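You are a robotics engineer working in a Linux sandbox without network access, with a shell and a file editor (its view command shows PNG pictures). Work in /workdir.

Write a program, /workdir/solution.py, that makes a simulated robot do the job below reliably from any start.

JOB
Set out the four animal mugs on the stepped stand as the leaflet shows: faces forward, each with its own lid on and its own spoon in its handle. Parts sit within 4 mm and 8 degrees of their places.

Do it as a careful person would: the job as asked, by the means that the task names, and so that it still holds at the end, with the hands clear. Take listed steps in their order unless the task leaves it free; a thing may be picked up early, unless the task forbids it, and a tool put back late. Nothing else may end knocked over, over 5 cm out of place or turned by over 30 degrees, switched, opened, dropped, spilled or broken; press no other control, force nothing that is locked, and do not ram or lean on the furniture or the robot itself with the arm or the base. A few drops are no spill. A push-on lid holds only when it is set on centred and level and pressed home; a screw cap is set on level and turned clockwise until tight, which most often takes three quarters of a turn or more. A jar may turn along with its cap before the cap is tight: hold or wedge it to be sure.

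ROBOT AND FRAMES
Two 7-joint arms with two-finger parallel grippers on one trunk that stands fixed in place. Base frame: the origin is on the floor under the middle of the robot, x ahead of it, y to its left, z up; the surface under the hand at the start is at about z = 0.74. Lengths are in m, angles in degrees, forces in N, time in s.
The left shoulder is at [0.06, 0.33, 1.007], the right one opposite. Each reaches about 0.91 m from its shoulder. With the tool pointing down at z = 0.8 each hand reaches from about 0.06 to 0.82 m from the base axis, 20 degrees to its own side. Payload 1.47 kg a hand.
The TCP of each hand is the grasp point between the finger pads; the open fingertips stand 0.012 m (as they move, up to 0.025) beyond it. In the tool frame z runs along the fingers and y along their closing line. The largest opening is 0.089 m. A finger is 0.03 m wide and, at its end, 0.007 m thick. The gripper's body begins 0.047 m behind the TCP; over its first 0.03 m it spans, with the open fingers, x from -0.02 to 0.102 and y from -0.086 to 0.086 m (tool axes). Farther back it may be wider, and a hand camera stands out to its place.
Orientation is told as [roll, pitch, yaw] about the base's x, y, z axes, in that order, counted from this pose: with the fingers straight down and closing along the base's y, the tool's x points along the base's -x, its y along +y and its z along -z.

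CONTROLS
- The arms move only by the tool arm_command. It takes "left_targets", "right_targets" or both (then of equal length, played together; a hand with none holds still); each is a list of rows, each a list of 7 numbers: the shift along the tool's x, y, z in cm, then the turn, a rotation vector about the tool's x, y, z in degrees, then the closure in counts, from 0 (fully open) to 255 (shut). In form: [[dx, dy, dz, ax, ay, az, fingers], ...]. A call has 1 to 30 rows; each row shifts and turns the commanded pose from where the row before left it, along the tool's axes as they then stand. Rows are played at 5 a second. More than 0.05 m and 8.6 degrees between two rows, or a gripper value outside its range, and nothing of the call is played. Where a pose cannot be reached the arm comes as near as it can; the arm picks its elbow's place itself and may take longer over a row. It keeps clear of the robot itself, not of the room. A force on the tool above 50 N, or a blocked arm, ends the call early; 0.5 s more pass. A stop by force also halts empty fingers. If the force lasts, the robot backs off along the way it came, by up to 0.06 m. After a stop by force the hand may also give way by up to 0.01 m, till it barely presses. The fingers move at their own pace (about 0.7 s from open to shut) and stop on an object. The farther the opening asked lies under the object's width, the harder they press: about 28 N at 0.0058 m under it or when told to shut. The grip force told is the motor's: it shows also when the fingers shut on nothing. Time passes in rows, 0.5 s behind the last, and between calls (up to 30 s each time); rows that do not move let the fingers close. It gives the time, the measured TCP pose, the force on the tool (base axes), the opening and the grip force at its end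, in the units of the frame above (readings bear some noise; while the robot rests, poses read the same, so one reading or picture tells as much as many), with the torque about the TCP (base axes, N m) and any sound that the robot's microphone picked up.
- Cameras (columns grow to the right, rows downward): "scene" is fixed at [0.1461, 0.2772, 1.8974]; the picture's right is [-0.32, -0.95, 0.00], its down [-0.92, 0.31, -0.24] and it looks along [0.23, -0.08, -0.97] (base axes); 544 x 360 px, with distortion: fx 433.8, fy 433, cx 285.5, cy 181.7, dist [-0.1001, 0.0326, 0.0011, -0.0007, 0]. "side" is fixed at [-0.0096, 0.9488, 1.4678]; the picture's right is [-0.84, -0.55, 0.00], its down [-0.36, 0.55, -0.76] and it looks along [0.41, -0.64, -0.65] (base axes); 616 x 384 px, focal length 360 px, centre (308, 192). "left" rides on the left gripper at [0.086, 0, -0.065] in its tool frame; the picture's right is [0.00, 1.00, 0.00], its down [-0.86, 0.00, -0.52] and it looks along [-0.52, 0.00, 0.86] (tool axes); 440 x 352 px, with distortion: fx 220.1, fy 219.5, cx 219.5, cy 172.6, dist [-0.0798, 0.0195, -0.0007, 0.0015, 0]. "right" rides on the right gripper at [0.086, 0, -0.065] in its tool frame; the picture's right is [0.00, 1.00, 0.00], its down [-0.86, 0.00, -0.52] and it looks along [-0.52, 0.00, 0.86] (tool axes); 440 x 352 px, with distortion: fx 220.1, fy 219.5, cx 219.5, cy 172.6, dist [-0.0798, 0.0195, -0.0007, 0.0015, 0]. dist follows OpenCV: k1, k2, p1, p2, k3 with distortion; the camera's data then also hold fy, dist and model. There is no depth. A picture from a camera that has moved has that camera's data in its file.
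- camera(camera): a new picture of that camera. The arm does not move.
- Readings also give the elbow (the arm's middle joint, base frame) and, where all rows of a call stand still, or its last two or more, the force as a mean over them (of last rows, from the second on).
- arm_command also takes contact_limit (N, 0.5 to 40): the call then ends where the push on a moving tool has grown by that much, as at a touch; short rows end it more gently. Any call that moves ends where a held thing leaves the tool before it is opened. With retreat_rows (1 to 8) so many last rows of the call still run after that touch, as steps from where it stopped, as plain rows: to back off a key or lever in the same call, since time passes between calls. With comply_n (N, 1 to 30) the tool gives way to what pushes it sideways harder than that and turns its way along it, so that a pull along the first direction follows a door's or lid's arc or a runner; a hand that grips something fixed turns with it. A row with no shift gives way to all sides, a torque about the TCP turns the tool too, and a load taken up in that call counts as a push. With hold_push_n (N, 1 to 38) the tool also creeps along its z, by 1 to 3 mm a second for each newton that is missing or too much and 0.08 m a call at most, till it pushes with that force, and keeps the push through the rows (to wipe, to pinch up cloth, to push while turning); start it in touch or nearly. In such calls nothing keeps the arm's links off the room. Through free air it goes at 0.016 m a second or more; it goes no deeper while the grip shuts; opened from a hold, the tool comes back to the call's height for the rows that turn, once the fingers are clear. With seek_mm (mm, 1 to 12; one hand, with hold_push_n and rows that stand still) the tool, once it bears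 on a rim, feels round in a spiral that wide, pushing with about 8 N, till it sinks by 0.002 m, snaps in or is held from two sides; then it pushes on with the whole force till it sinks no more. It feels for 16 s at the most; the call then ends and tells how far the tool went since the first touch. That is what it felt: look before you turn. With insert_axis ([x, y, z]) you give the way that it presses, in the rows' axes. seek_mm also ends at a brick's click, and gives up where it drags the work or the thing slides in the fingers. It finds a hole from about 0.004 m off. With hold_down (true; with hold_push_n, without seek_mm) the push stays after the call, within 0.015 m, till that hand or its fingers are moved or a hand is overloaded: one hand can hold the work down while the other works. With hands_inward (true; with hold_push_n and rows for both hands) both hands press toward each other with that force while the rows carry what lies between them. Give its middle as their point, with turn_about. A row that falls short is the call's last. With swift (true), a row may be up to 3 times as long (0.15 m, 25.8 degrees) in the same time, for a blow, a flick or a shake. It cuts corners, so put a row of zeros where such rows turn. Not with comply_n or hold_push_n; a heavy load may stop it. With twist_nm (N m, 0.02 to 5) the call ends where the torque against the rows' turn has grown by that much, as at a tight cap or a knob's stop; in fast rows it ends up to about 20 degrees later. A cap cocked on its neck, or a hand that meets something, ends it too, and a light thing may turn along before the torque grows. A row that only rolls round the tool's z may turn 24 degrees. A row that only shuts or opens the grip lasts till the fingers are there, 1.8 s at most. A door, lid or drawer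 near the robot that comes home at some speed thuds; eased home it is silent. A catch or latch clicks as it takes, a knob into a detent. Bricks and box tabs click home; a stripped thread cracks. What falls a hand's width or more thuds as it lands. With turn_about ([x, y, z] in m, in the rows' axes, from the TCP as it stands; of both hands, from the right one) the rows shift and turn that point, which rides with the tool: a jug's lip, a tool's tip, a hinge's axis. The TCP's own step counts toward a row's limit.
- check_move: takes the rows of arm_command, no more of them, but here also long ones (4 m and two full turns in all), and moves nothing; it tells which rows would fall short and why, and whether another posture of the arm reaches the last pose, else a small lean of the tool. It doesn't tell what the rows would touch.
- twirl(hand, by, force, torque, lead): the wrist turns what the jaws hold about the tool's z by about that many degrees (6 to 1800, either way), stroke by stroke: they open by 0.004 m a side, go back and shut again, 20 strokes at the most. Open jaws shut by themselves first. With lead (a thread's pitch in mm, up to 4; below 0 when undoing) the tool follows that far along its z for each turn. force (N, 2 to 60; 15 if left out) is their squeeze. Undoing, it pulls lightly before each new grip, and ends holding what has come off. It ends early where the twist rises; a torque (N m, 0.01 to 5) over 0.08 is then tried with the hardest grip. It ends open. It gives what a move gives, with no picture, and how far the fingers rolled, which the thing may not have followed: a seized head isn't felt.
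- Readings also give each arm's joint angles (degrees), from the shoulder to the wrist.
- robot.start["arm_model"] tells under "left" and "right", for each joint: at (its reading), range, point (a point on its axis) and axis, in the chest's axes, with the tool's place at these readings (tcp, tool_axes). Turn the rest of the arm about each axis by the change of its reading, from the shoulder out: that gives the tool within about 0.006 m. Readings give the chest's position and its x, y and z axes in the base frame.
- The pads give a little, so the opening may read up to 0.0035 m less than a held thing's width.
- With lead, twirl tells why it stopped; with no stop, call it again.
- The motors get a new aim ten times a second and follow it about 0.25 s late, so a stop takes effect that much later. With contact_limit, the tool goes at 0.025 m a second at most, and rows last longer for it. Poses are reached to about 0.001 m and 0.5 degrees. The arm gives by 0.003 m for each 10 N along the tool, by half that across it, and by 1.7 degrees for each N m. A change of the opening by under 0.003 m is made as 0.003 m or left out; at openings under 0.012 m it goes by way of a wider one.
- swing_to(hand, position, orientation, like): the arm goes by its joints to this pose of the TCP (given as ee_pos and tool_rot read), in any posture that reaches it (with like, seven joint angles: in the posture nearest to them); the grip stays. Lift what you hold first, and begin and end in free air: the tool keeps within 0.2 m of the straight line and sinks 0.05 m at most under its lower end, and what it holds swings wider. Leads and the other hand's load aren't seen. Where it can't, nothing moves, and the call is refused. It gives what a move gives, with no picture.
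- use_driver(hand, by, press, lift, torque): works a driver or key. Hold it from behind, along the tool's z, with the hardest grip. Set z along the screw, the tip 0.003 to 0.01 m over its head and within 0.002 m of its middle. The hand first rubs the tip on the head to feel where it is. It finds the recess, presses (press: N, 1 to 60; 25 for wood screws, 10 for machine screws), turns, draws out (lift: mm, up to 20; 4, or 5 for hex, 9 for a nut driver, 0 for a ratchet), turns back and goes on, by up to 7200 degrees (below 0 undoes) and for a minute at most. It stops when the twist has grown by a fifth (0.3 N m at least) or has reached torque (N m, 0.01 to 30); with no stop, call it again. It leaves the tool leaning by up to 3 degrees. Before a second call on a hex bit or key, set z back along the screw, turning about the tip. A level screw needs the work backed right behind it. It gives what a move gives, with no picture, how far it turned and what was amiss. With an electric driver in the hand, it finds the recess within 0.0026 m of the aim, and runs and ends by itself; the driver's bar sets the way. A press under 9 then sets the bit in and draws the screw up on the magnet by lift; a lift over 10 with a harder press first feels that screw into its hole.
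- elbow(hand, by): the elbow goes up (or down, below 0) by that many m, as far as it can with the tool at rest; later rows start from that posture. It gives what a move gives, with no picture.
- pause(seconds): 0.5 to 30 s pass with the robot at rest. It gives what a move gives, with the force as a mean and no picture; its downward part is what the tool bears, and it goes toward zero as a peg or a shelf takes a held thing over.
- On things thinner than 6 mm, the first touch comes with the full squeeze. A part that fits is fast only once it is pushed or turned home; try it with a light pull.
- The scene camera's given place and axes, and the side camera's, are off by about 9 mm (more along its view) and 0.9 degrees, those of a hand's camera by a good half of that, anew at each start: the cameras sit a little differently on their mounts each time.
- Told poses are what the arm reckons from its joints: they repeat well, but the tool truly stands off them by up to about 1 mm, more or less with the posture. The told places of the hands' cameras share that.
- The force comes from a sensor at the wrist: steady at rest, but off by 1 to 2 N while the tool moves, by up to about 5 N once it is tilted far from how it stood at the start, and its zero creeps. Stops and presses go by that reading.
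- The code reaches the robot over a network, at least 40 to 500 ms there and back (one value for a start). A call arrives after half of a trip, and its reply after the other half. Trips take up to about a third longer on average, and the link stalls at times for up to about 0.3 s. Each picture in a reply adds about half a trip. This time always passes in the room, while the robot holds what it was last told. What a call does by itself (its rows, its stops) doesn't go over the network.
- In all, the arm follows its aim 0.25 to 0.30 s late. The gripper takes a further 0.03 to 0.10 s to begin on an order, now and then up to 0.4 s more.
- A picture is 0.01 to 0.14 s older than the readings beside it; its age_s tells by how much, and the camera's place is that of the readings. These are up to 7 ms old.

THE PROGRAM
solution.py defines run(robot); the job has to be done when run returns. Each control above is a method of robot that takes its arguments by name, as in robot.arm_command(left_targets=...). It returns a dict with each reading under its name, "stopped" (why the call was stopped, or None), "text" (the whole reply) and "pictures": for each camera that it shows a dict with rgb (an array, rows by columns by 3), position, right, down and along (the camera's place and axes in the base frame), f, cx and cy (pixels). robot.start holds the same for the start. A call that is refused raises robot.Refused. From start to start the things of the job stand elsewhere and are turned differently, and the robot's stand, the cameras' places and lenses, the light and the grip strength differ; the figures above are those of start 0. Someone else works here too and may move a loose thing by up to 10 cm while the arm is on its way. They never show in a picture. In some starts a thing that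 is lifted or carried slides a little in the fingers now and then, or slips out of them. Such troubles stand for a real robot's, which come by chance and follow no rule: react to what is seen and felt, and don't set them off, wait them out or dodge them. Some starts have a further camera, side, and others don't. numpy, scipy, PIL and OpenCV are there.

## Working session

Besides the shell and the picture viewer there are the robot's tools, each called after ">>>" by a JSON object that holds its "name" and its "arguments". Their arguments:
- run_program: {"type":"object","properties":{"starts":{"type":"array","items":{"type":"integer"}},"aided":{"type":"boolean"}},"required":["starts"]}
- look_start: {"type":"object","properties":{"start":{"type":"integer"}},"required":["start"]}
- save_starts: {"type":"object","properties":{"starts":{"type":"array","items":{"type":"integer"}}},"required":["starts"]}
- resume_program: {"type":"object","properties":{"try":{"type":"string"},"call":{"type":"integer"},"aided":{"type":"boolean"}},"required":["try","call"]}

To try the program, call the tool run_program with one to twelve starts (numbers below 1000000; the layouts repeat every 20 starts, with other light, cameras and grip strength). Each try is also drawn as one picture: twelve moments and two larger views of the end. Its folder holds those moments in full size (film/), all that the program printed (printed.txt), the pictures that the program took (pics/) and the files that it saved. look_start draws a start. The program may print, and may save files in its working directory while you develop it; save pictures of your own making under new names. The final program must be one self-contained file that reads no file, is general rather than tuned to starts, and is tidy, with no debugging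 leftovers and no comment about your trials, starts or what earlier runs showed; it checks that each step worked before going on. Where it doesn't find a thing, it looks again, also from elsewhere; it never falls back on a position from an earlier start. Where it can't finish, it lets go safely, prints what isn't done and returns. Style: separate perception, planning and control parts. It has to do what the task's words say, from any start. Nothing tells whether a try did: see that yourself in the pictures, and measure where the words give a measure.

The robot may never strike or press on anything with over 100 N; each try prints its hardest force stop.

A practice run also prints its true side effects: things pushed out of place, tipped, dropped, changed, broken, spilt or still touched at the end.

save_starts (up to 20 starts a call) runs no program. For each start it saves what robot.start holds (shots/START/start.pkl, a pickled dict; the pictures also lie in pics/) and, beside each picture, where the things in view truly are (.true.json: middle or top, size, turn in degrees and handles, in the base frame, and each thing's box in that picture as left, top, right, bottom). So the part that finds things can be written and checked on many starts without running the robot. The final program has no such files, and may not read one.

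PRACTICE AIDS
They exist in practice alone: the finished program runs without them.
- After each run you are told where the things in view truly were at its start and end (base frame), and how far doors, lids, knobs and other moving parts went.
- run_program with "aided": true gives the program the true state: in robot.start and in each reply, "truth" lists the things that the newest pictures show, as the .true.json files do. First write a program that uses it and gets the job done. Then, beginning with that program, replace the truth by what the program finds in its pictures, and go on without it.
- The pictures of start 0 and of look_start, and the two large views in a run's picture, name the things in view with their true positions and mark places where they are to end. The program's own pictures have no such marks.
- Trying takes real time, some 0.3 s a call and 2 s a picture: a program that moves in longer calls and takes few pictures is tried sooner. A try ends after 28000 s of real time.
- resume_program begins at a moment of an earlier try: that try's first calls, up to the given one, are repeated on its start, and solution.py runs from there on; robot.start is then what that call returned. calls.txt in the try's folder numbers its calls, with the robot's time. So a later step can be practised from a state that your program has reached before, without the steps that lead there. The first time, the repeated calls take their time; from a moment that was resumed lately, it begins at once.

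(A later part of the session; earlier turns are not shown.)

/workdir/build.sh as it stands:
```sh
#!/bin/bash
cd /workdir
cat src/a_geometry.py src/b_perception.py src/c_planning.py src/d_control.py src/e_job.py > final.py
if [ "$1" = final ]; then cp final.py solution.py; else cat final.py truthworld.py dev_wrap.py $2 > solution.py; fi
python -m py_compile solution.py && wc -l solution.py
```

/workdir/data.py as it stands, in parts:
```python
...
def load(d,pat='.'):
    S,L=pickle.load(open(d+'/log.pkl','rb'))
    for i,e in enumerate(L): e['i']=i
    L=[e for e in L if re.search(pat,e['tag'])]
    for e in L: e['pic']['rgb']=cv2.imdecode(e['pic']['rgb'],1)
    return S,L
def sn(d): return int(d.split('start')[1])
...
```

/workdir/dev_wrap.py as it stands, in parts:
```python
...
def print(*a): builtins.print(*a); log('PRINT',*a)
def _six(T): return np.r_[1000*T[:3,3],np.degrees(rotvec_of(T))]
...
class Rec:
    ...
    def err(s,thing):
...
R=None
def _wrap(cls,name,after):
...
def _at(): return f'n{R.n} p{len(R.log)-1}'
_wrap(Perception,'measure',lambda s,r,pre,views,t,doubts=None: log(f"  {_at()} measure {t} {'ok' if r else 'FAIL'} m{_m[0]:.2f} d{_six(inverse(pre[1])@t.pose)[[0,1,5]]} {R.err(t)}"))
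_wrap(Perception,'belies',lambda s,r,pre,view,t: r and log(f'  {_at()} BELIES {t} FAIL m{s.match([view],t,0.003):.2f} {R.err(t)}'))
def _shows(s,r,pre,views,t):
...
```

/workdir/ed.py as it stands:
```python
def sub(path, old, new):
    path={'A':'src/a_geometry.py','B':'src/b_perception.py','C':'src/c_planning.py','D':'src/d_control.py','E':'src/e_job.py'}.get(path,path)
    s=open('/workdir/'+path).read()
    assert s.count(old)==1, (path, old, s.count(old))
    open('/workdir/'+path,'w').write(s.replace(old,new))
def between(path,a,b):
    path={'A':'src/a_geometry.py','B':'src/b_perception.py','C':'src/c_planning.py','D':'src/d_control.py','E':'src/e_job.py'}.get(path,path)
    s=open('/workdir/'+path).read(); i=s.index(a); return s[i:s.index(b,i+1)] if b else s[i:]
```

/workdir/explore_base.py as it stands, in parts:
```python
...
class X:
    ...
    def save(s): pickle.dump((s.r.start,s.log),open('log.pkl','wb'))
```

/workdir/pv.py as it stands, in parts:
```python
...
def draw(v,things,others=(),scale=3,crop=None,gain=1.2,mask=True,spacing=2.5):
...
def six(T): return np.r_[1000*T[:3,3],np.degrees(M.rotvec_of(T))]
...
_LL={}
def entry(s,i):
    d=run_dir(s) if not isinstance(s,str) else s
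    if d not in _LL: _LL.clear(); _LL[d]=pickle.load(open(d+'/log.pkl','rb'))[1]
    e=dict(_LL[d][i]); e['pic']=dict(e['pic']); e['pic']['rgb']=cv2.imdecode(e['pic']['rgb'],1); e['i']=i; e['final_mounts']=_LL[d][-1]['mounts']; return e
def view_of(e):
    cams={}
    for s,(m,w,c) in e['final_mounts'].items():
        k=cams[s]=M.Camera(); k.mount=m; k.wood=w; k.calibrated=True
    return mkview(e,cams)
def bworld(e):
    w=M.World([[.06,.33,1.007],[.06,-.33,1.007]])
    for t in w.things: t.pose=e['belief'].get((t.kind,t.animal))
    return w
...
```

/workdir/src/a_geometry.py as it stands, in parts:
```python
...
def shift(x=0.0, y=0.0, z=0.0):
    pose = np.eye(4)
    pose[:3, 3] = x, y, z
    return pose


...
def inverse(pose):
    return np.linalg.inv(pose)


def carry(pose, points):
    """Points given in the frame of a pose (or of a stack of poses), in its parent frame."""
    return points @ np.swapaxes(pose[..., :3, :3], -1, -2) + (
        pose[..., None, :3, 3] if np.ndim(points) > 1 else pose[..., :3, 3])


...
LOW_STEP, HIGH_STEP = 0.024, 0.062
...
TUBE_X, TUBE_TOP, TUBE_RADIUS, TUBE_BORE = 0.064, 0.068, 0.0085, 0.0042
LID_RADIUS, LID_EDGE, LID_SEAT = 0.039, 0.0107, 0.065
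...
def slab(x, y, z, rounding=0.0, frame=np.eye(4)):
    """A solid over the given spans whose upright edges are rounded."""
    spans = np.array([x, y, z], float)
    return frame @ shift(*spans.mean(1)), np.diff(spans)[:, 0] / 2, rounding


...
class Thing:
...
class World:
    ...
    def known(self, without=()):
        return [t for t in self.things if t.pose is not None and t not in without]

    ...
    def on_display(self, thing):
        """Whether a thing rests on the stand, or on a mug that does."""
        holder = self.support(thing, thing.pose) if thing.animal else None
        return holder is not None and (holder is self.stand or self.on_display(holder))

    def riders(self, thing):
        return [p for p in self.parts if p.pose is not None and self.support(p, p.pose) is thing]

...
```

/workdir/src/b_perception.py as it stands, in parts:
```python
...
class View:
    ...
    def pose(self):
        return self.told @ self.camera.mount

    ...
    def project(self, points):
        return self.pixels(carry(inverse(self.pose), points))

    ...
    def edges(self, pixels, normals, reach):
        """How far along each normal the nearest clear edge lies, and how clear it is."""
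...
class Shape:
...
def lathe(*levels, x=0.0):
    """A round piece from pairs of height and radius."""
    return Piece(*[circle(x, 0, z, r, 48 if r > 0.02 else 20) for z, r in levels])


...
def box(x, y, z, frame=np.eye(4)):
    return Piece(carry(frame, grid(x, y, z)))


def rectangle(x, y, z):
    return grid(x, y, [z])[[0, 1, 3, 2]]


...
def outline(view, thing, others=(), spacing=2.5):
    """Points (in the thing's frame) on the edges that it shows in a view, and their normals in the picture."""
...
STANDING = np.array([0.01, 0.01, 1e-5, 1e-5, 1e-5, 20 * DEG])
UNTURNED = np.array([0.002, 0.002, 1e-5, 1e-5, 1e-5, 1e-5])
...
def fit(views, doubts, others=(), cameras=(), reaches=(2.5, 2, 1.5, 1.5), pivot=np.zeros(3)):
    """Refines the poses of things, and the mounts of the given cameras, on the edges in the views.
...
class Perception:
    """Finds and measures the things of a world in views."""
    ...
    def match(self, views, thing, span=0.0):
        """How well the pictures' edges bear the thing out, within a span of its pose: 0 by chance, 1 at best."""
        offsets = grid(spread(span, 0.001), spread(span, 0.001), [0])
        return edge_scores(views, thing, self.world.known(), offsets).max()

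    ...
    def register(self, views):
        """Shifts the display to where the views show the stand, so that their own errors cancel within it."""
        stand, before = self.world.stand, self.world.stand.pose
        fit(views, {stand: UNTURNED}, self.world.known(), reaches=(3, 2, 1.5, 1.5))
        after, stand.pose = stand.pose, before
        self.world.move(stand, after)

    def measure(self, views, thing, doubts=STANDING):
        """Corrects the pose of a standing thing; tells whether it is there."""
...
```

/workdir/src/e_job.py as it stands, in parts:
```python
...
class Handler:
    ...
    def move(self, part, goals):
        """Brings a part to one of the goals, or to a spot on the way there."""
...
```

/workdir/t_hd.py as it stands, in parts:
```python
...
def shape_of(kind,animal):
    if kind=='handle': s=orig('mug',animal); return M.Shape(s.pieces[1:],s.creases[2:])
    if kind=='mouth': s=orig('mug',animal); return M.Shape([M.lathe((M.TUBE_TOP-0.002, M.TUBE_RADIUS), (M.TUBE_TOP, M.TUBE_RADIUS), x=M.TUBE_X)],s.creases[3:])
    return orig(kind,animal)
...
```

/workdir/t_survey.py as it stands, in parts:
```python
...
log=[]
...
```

```bash
cd /workdir && export OMP_NUM_THREADS=1 OPENBLAS_NUM_THREADS=1 && cat > t_rg.py <<'E'
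from pv import *
import pv,glob,collections
rows=[]; rng=np.random.default_rng(0)
for d in sorted(sum([glob.glob('runs/'+p+'*') for p in sys.argv[2:]],[])):
    entry(d,0); L=pv._LL[d]; prev=None
    for i,e0 in enumerate(L):
        tag=e0['tag']; first=tag!=prev; prev=tag
        if not first or not re.search(r'_(lid|mug|spoon):move/(verify|set_down/watch)$',tag): continue
        e=entry(d,i); w=bworld(e); v=view_of(e); P=M.Perception(w); p0=w.stand.pose
        P.register([v]); p1=w.stand.pose; a=rng.uniform(0,7); row=[]
        for size in (0,.002,.004,.0055):
            w.move(w.stand,M.shift(size*np.cos(a),size*np.sin(a))@p1); t0=time.time()
            ok=P.measure([v],w.stand,M.UNTURNED); row.append(np.linalg.norm(six(M.inverse(p1)@w.stand.pose)[:2]))
        rows.append(row+[ok,time.time()-t0,sn(d),i])
np.save(sys.argv[1],np.array(rows))
E
(python t_rg.py d1.npy 019_start30[0-5] & python t_rg.py d2.npy 022_start31[1-6]; wait); python - <<'E'
import numpy as np
np.set_printoptions(precision=2,suppress=True,linewidth=220)
A=np.vstack([np.load('d1.npy'),np.load('d2.npy')])
print(len(A)); print(np.percentile(A,[0,50,90,97,99,100],axis=0)); print(A[A[:,:4].max(1)>.3])
E
```

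```text
256
[[  0.     0.     0.     0.     1.     0.04 300.    20.  ]
 [  0.01   0.01   0.02   0.02   1.     0.07 311.    49.  ]
 [  5.3    5.27   0.98   0.29   1.     0.09 315.    81.5 ]
 [  5.68   5.66   5.62   5.62   1.     0.09 316.    93.  ]
 [  5.83   5.73   5.73   5.72   1.     0.1  316.   101.7 ]
 [  6.     5.86   5.85   5.85   1.     0.12 316.   111.  ]]
[[  5.55   5.56   5.54   5.55   1.     0.06 300.    44.  ]
 [  5.68   5.66   5.62   5.62   1.     0.07 300.    51.  ]
 [  5.87   0.01   0.05   0.02   1.     0.06 301.    44.  ]
 [  5.71   5.72   5.74   5.74   1.     0.06 301.    51.  ]
 [  6.     0.1    0.11   0.11   1.     0.06 301.    57.  ]
 [  5.35   5.36   5.36   5.36   1.     0.07 302.    44.  ]
 [  0.01   5.67   5.65   5.66   1.     0.07 302.    51.  ]
 [  5.37   5.37   5.36   5.37   1.     0.07 303.    44.  ]
 [  5.68   5.67   5.67   5.69   1.     0.07 303.    51.  ]
 [  0.02   0.08   0.29   0.36   1.     0.09 303.    63.  ]
 [  4.85   4.84   4.84   4.85   1.     0.06 304.    30.  ]
 [  5.29   5.31   5.29   5.29   1.     0.06 304.    44.  ]
 [  5.45   5.41   5.41   5.4    1.     0.07 304.    51.  ]
 [  5.8    5.8    5.8    5.8    1.     0.07 305.    47.  ]
 [  5.87   5.86   5.85   5.85   1.     0.07 305.    54.  ]
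 [  5.43   5.44   5.44   0.03   1.     0.08 311.    35.  ]
 [  5.36   5.36   5.36   5.36   1.     0.06 311.    37.  ]
 [  5.21   5.25   5.24   5.24   1.     0.06 311.    44.  ]
 [  5.2    5.24   5.22   5.22   1.     0.07 311.    50.  ]
 [  5.55   5.6    5.62   5.62   1.     0.07 311.    57.  ]
 [  5.47   5.44   5.48   5.48   1.     0.08 311.    63.  ]
 [  5.46   5.45   5.39   5.39   1.     0.07 312.    44.  ]
 [  5.71   5.71   0.05   0.07   1.     0.07 312.    51.  ]
 [  5.37   5.39   5.37   5.38   1.     0.06 313.    50.  ]
 [  5.47   5.5    5.48   5.48   1.     0.06 313.    57.  ]
 [  3.85   0.02   0.06   0.05   1.     0.06 314.    35.  ]
 [  3.27   3.29   0.07   0.07   1.     0.07 314.    37.  ]
 [  5.31   5.32   0.19   0.21   1.     0.07 314.    44.  ]
 [  5.66   5.67   0.12   0.14   1.     0.08 314.    51.  ]
 [  5.31   5.3    5.31   5.3    1.     0.06 315.    44.  ]
 [  5.75   5.75   5.73   5.71   1.     0.07 315.    51.  ]
 [  1.65   1.66   1.68   1.64   1.     0.06 316.    40.  ]
 [  2.86   2.85   0.01   0.01   1.     0.06 316.    42.  ]
 [  5.31   5.31   5.3    5.31   1.     0.07 316.    47.  ]
 [  5.34   5.35   0.05   0.11   1.     0.07 316.    60.  ]
 [  5.64   5.64   5.62   5.62   1.     0.07 316.    67.  ]]
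```

```bash
cd /workdir && export OMP_NUM_THREADS=1 OPENBLAS_NUM_THREADS=1 && cat > t_x.py <<'E'
from pv import *
ims=[]
for s,i in ((300,44),(311,35)):
    e=entry(s,i); w=bworld(e); v=view_of(e); P=M.Perception(w); t=w.stand
    p0=t.pose; m0=P.match([v],t)
    P.register([v]); p1=t.pose; m1=P.match([v],t)
    ims.append(draw(v,[t],w.known(),scale=2,spacing=1.5))
    P.measure([v],t,M.UNTURNED); print(e['tag'],six(M.inverse(p0)@p1)[:2],six(M.inverse(p0)@t.pose)[:2],m0,m1,P.match([v],t))
    ims.append(draw(v,[t],w.known(),scale=2,spacing=1.5))
cv2.imwrite('v/x.png',np.vstack([np.hstack(ims[:2]),np.hstack(ims[2:])]))
E
python t_x.py
```

```text
frog_lid:move/verify [-0.94  0.17] [-0.97  5.72] 0.5630500143819649 0.5621471862307028 0.607522211959491
fox_mug:move/set_down/watch [ 0.63 -1.2 ] [-0.54  4.11] 0.4164049601266558 0.44355272063052886 0.5400756115292368
```

View /workdir/v/x.png

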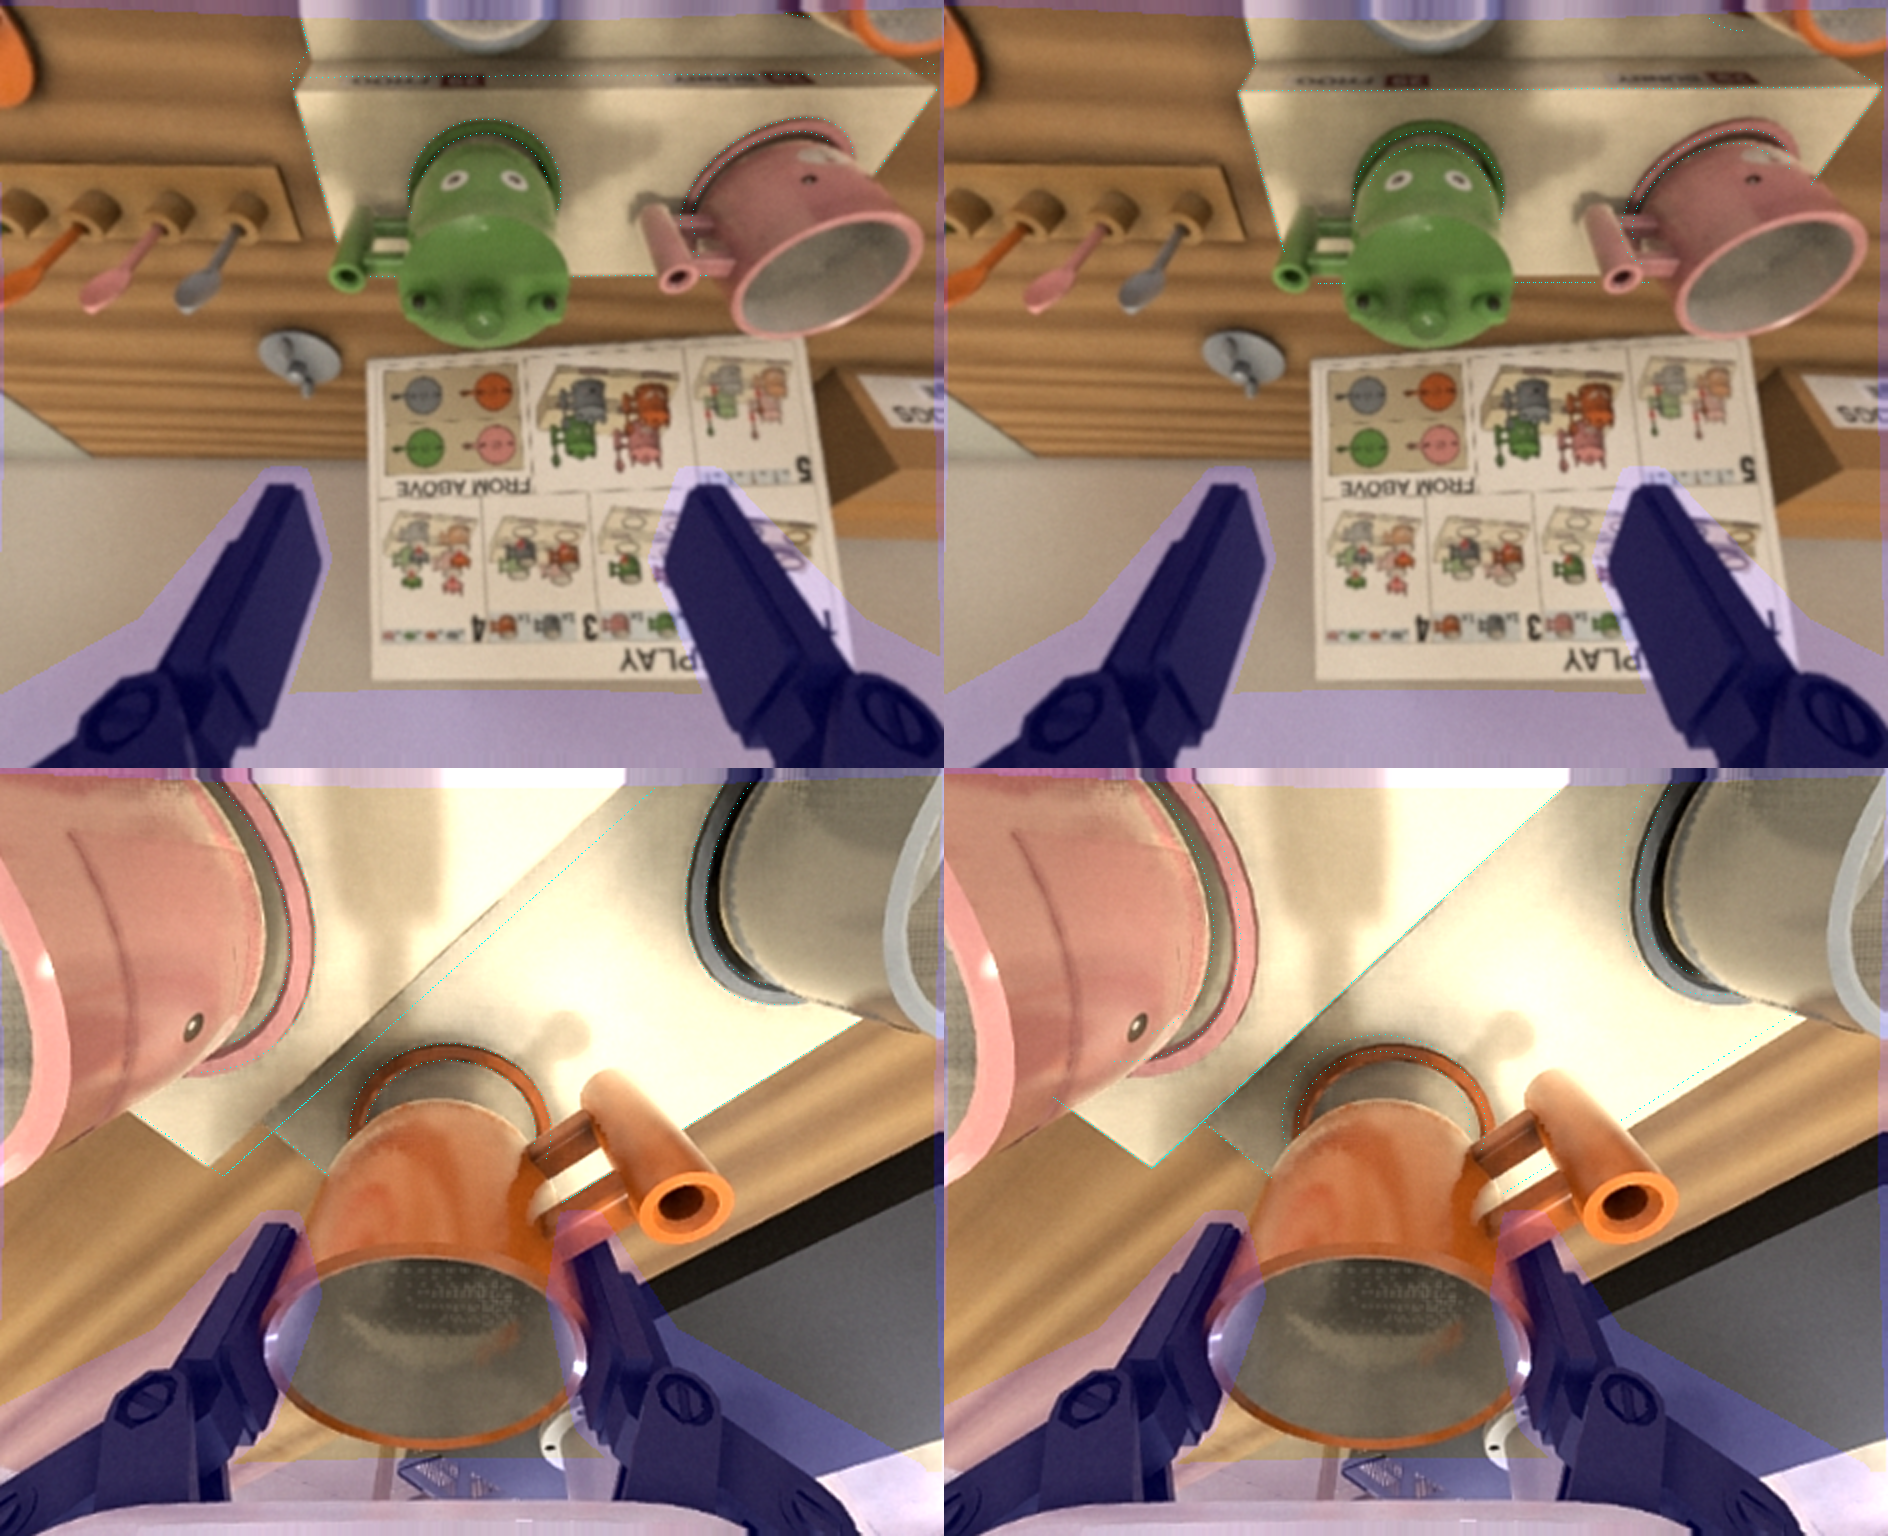

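```bash
cd /workdir && export OMP_NUM_THREADS=1 OPENBLAS_NUM_THREADS=1 && python - <<'E'
from ed import sub
sub('A','''STAND_HALF = (0.1498, 0.1148)
''','''STAND_HALF, RISER = (0.1498, 0.1148), 0.0052  # the riser is where the upper step begins
''')
sub('A','''slab((-0.15, 0.15), (0, 0.115), (0, HIGH_STEP))''','''slab((-0.15, 0.15), (0.005, 0.115), (0, HIGH_STEP))''')
sub('B','''box((-x, x), (0, y), (0, high))],''','''box((-x, x), (RISER, y), (0, high))],''')
sub('B','''rectangle((-x, x), (0, y), high)]''','''rectangle((-x, x), (RISER, y), high)]''')
E
cat > t_x.py <<'E'
# residual of each straight edge / ring of the stand, in mm along its level normal
from pv import *
import pv,collections,glob
res=collections.defaultdict(list)
for d in sorted(glob.glob('runs/022_start31*')):
    entry(d,0); L=pv._LL[d]
    for i,e0 in enumerate(L):
        if not re.search(r'survey$|verify$|watch$',e0['tag']) or i%2: continue
        e=entry(d,i); w=bworld(dict(e,belief=e['belief'] if e['belief'][('stand',None)] is not None and ':' in e['tag'] else L[20]['belief'])); v=view_of(e); P=M.Perception(w); t=w.stand
        P.register([v]); pts,nr=M.outline(v,t,w.known())
        if len(pts)<50: continue
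        px=v.project(M.carry(t.pose,pts)); off,s=v.edges(px,nr,3)
        x,y,z=pts.T; eye=M.carry(M.inverse(t.pose),v.pose[:3,3])
        groups={'riser top':(abs(y-M.RISER)<1e-4)&(z>.06)&(abs(x)<.14),'back top':(y>.114)&(z>.06)&(abs(x)<.14),'front top':(y<-.114)&(z>.02)&(abs(x)<.14),'front foot':(y<-.114)&(z<.001)&(abs(x)<.14),'back foot':(y>.114)&(z<.001)&(abs(x)<.14)}
        for k,g in groups.items():
            g=g&(s>.05)
            if g.sum()>8:
                rate=((v.project(M.carry(t.pose,pts[g]+[0,.001,0]))-px[g])*nr[g]).sum(1)
                res[k,bool(eye[1]>pts[g][0,1])].append(np.median(off[g]/rate))
for k in sorted(res): print(k,len(res[k]),np.round(np.percentile(res[k],[10,50,90]),2))
E
python t_x.py
```

```text
('back foot', True) 4 [-0.28 -0.14 -0.11]
('back top', False) 154 [-0.16  0.12  0.93]
('back top', True) 4 [-0.05  0.03  0.19]
('front foot', False) 38 [0.07 0.47 1.23]
('front top', False) 38 [-0.64 -0.22 -0.02]
('front top', True) 147 [-0.51 -0.17  0.01]
('riser top', False) 100 [-0.24  0.12  0.46]
('riser top', True) 77 [-0.05  0.12  0.37]
```

```bash
cd /workdir && export OMP_NUM_THREADS=1 OPENBLAS_NUM_THREADS=1 && (python t_rg.py d1.npy 019_start30[0-5] & python t_rg.py d2.npy 022_start31[1-6]; wait); python - <<'E'
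import numpy as np
np.set_printoptions(precision=2,suppress=True,linewidth=220)
A=np.vstack([np.load('d1.npy'),np.load('d2.npy')])
print(len(A)); print(np.percentile(A,[0,50,90,97,99,100],axis=0)); print(A[A[:,:4].max(1)>.3])
E
```

```text
256
[[  0.     0.     0.     0.     1.     0.05 300.    20.  ]
 [  0.01   0.01   0.02   0.02   1.     0.07 311.    49.  ]
 [  0.02   0.04   0.05   0.05   1.     0.09 315.    81.5 ]
 [  0.03   0.07   0.07   0.08   1.     0.1  316.    93.  ]
 [  0.07   0.08   0.11   0.11   1.     0.11 316.   101.7 ]
 [  0.12   0.11   0.33   0.42   1.     0.25 316.   111.  ]]
[[  0.02   0.07   0.33   0.42   1.     0.09 303.    63.  ]]
```

```bash
cd /workdir && export OMP_NUM_THREADS=1 OPENBLAS_NUM_THREADS=1 && python - <<'E'
from ed import sub
sub('B','''    def register(self, views):
        """Shifts the display to where the views show the stand, so that their own errors cancel within it."""
        stand, before = self.world.stand, self.world.stand.pose
        fit(views, {stand: UNTURNED}, self.world.known(), reaches=(3, 2, 1.5, 1.5))
        after, stand.pose = stand.pose, before
        self.world.move(stand, after)

    def measure(self, views, thing, doubts=STANDING):
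        """Corrects the pose of a standing thing; tells whether it is there."""
        if self.world.on_display(thing):
            self.register(views)
        before = thing.pose
''','''    def register(self, views, thing):
        """For a thing on display, shifts the display to where the views show the stand: their errors then cancel."""
        if self.world.on_display(thing):
            self.measure(views, self.world.stand, UNTURNED)

    def measure(self, views, thing, doubts=STANDING):
        """Corrects the pose of a standing thing; tells whether it is there."""
        self.register(views, thing)
        before = thing.pose
''')
sub('B','''    def recognise(self, views, thing):''','''    def measure_base(self, view, base):
        """Corrects the place of a thing that a part is held over. A lid hides all of a mug but its handle's mouth."""
        if base.kind == "mug" and any(rider.kind == "lid" for rider in self.world.riders(base)):
            self.register([view], base)
            mouth = Thing("mouth", base.animal, base.pose)
            fit([view], {mouth: UNTURNED}, self.world.known([base]), reaches=(3, 2, 1.5, 1.5))
            self.world.move(base, mouth.pose)
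        else:
            self.measure([view], base, UNTURNED)

    def recognise(self, views, thing):''')
sub('B','''    if kind == "lid":
        return Shape([lathe((LID_EDGE''','''    if kind == "mouth":
        return Shape([lathe((TUBE_TOP - 0.002, TUBE_RADIUS), (TUBE_TOP, TUBE_RADIUS), x=TUBE_X)],
                     shape_of("mug", animal).creases[3:])
    if kind == "lid":
        return Shape([lathe((LID_EDGE''')
sub('E','''        if base is self.world.stand:
            self.perception.register([view])
        else:
            self.perception.measure([view], base, UNTURNED)
''','''        self.perception.measure_base(view, base)
''')
E
python - <<'E'
import re
s=open('/workdir/dev_wrap.py').read()
if 'measure_base' not in s:
    s=s.replace("_wrap(Perception,'belies'","_wrap(Perception,'measure_base',lambda s,r,pre,view,t: log(f\"  {_at()} base {t} d{_six(inverse(pre[1])@t.pose)[[0,1,5]]} {R.err(t)}\"))\n_wrap(Perception,'belies'",1)
open('/workdir/dev_wrap.py','w').write(s)
E
./build.sh; cat t_survey.py | head -40
```

```text
2031 solution.py
from pv import *
import pv
src=open('src/b_perception.py').read()
log=[]
class P2(M.Perception):
    def refine(s,views,t,*a):
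        m=super().refine(views,t,*a); log.append((t,m,t.pose)); return m
    def choose(s,views,t,peaks,*a,**k):
        del log[:]; r=super().choose(views,t,peaks,*a,**k); pk=sorted(peaks,key=lambda p:-p[0])
        T=s.T.get((t.kind,t.animal)); 
        if T is None or t.kind=='leaflet': return r
        sc=[(np.sqrt(max(m,0)*min(p[0],1)),np.linalg.norm((pose-T)[:2,3])<.012 and (t.kind=='lid' or abs(M.yaw_of(M.inverse(T)@pose))<.15),m,p[0]) for (_,m,pose),p in zip(log,pk)]
        good=max([x for x in sc if x[1]],default=(0,0,0,0)); bad=max([x for x in sc if not x[1]],default=(0,0,0,0))
        if good[0]-bad[0]<0.15 or t.kind=='block': print('  ',t,'good %.2f (m%.2f s%.2f) bad %.2f (m%.2f s%.2f)'%(good[0],*good[2:],bad[0],*bad[2:]),[round(float(p[0]),2) for p in pk[:3]],end='')
        return r
for d in sorted(sum([glob.glob('runs/'+p+'*') for p in sys.argv[1:]],[])):
    entry(d,0); L=pv._LL[d]; S=pickle.load(open(d+'/log.pkl','rb'))[0]
    chest=np.array(S['chest position']); w=M.World([M.Arm(S['arm_model'][s],chest).shoulder for s in('left','right')]); P=P2(w)
    idx=[i for i,e in enumerate(L) if e['tag']=='survey/overlook']; P.T=M.truth_poses(L[max(i for i,e in enumerate(L) if e['tag']=='survey')]['truth'].values())
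    print(sn(d),end=''); P.find_missing([mkview(entry(d,i),P.cameras) for i in idx])
    print('',[str(t) for t in w.things if t.pose is None or (t.kind,t.animal) in P.T and t.kind!='leaflet' and np.linalg.norm((t.pose-P.T[t.kind,t.animal])[:2,3])>.012],flush=True)
```

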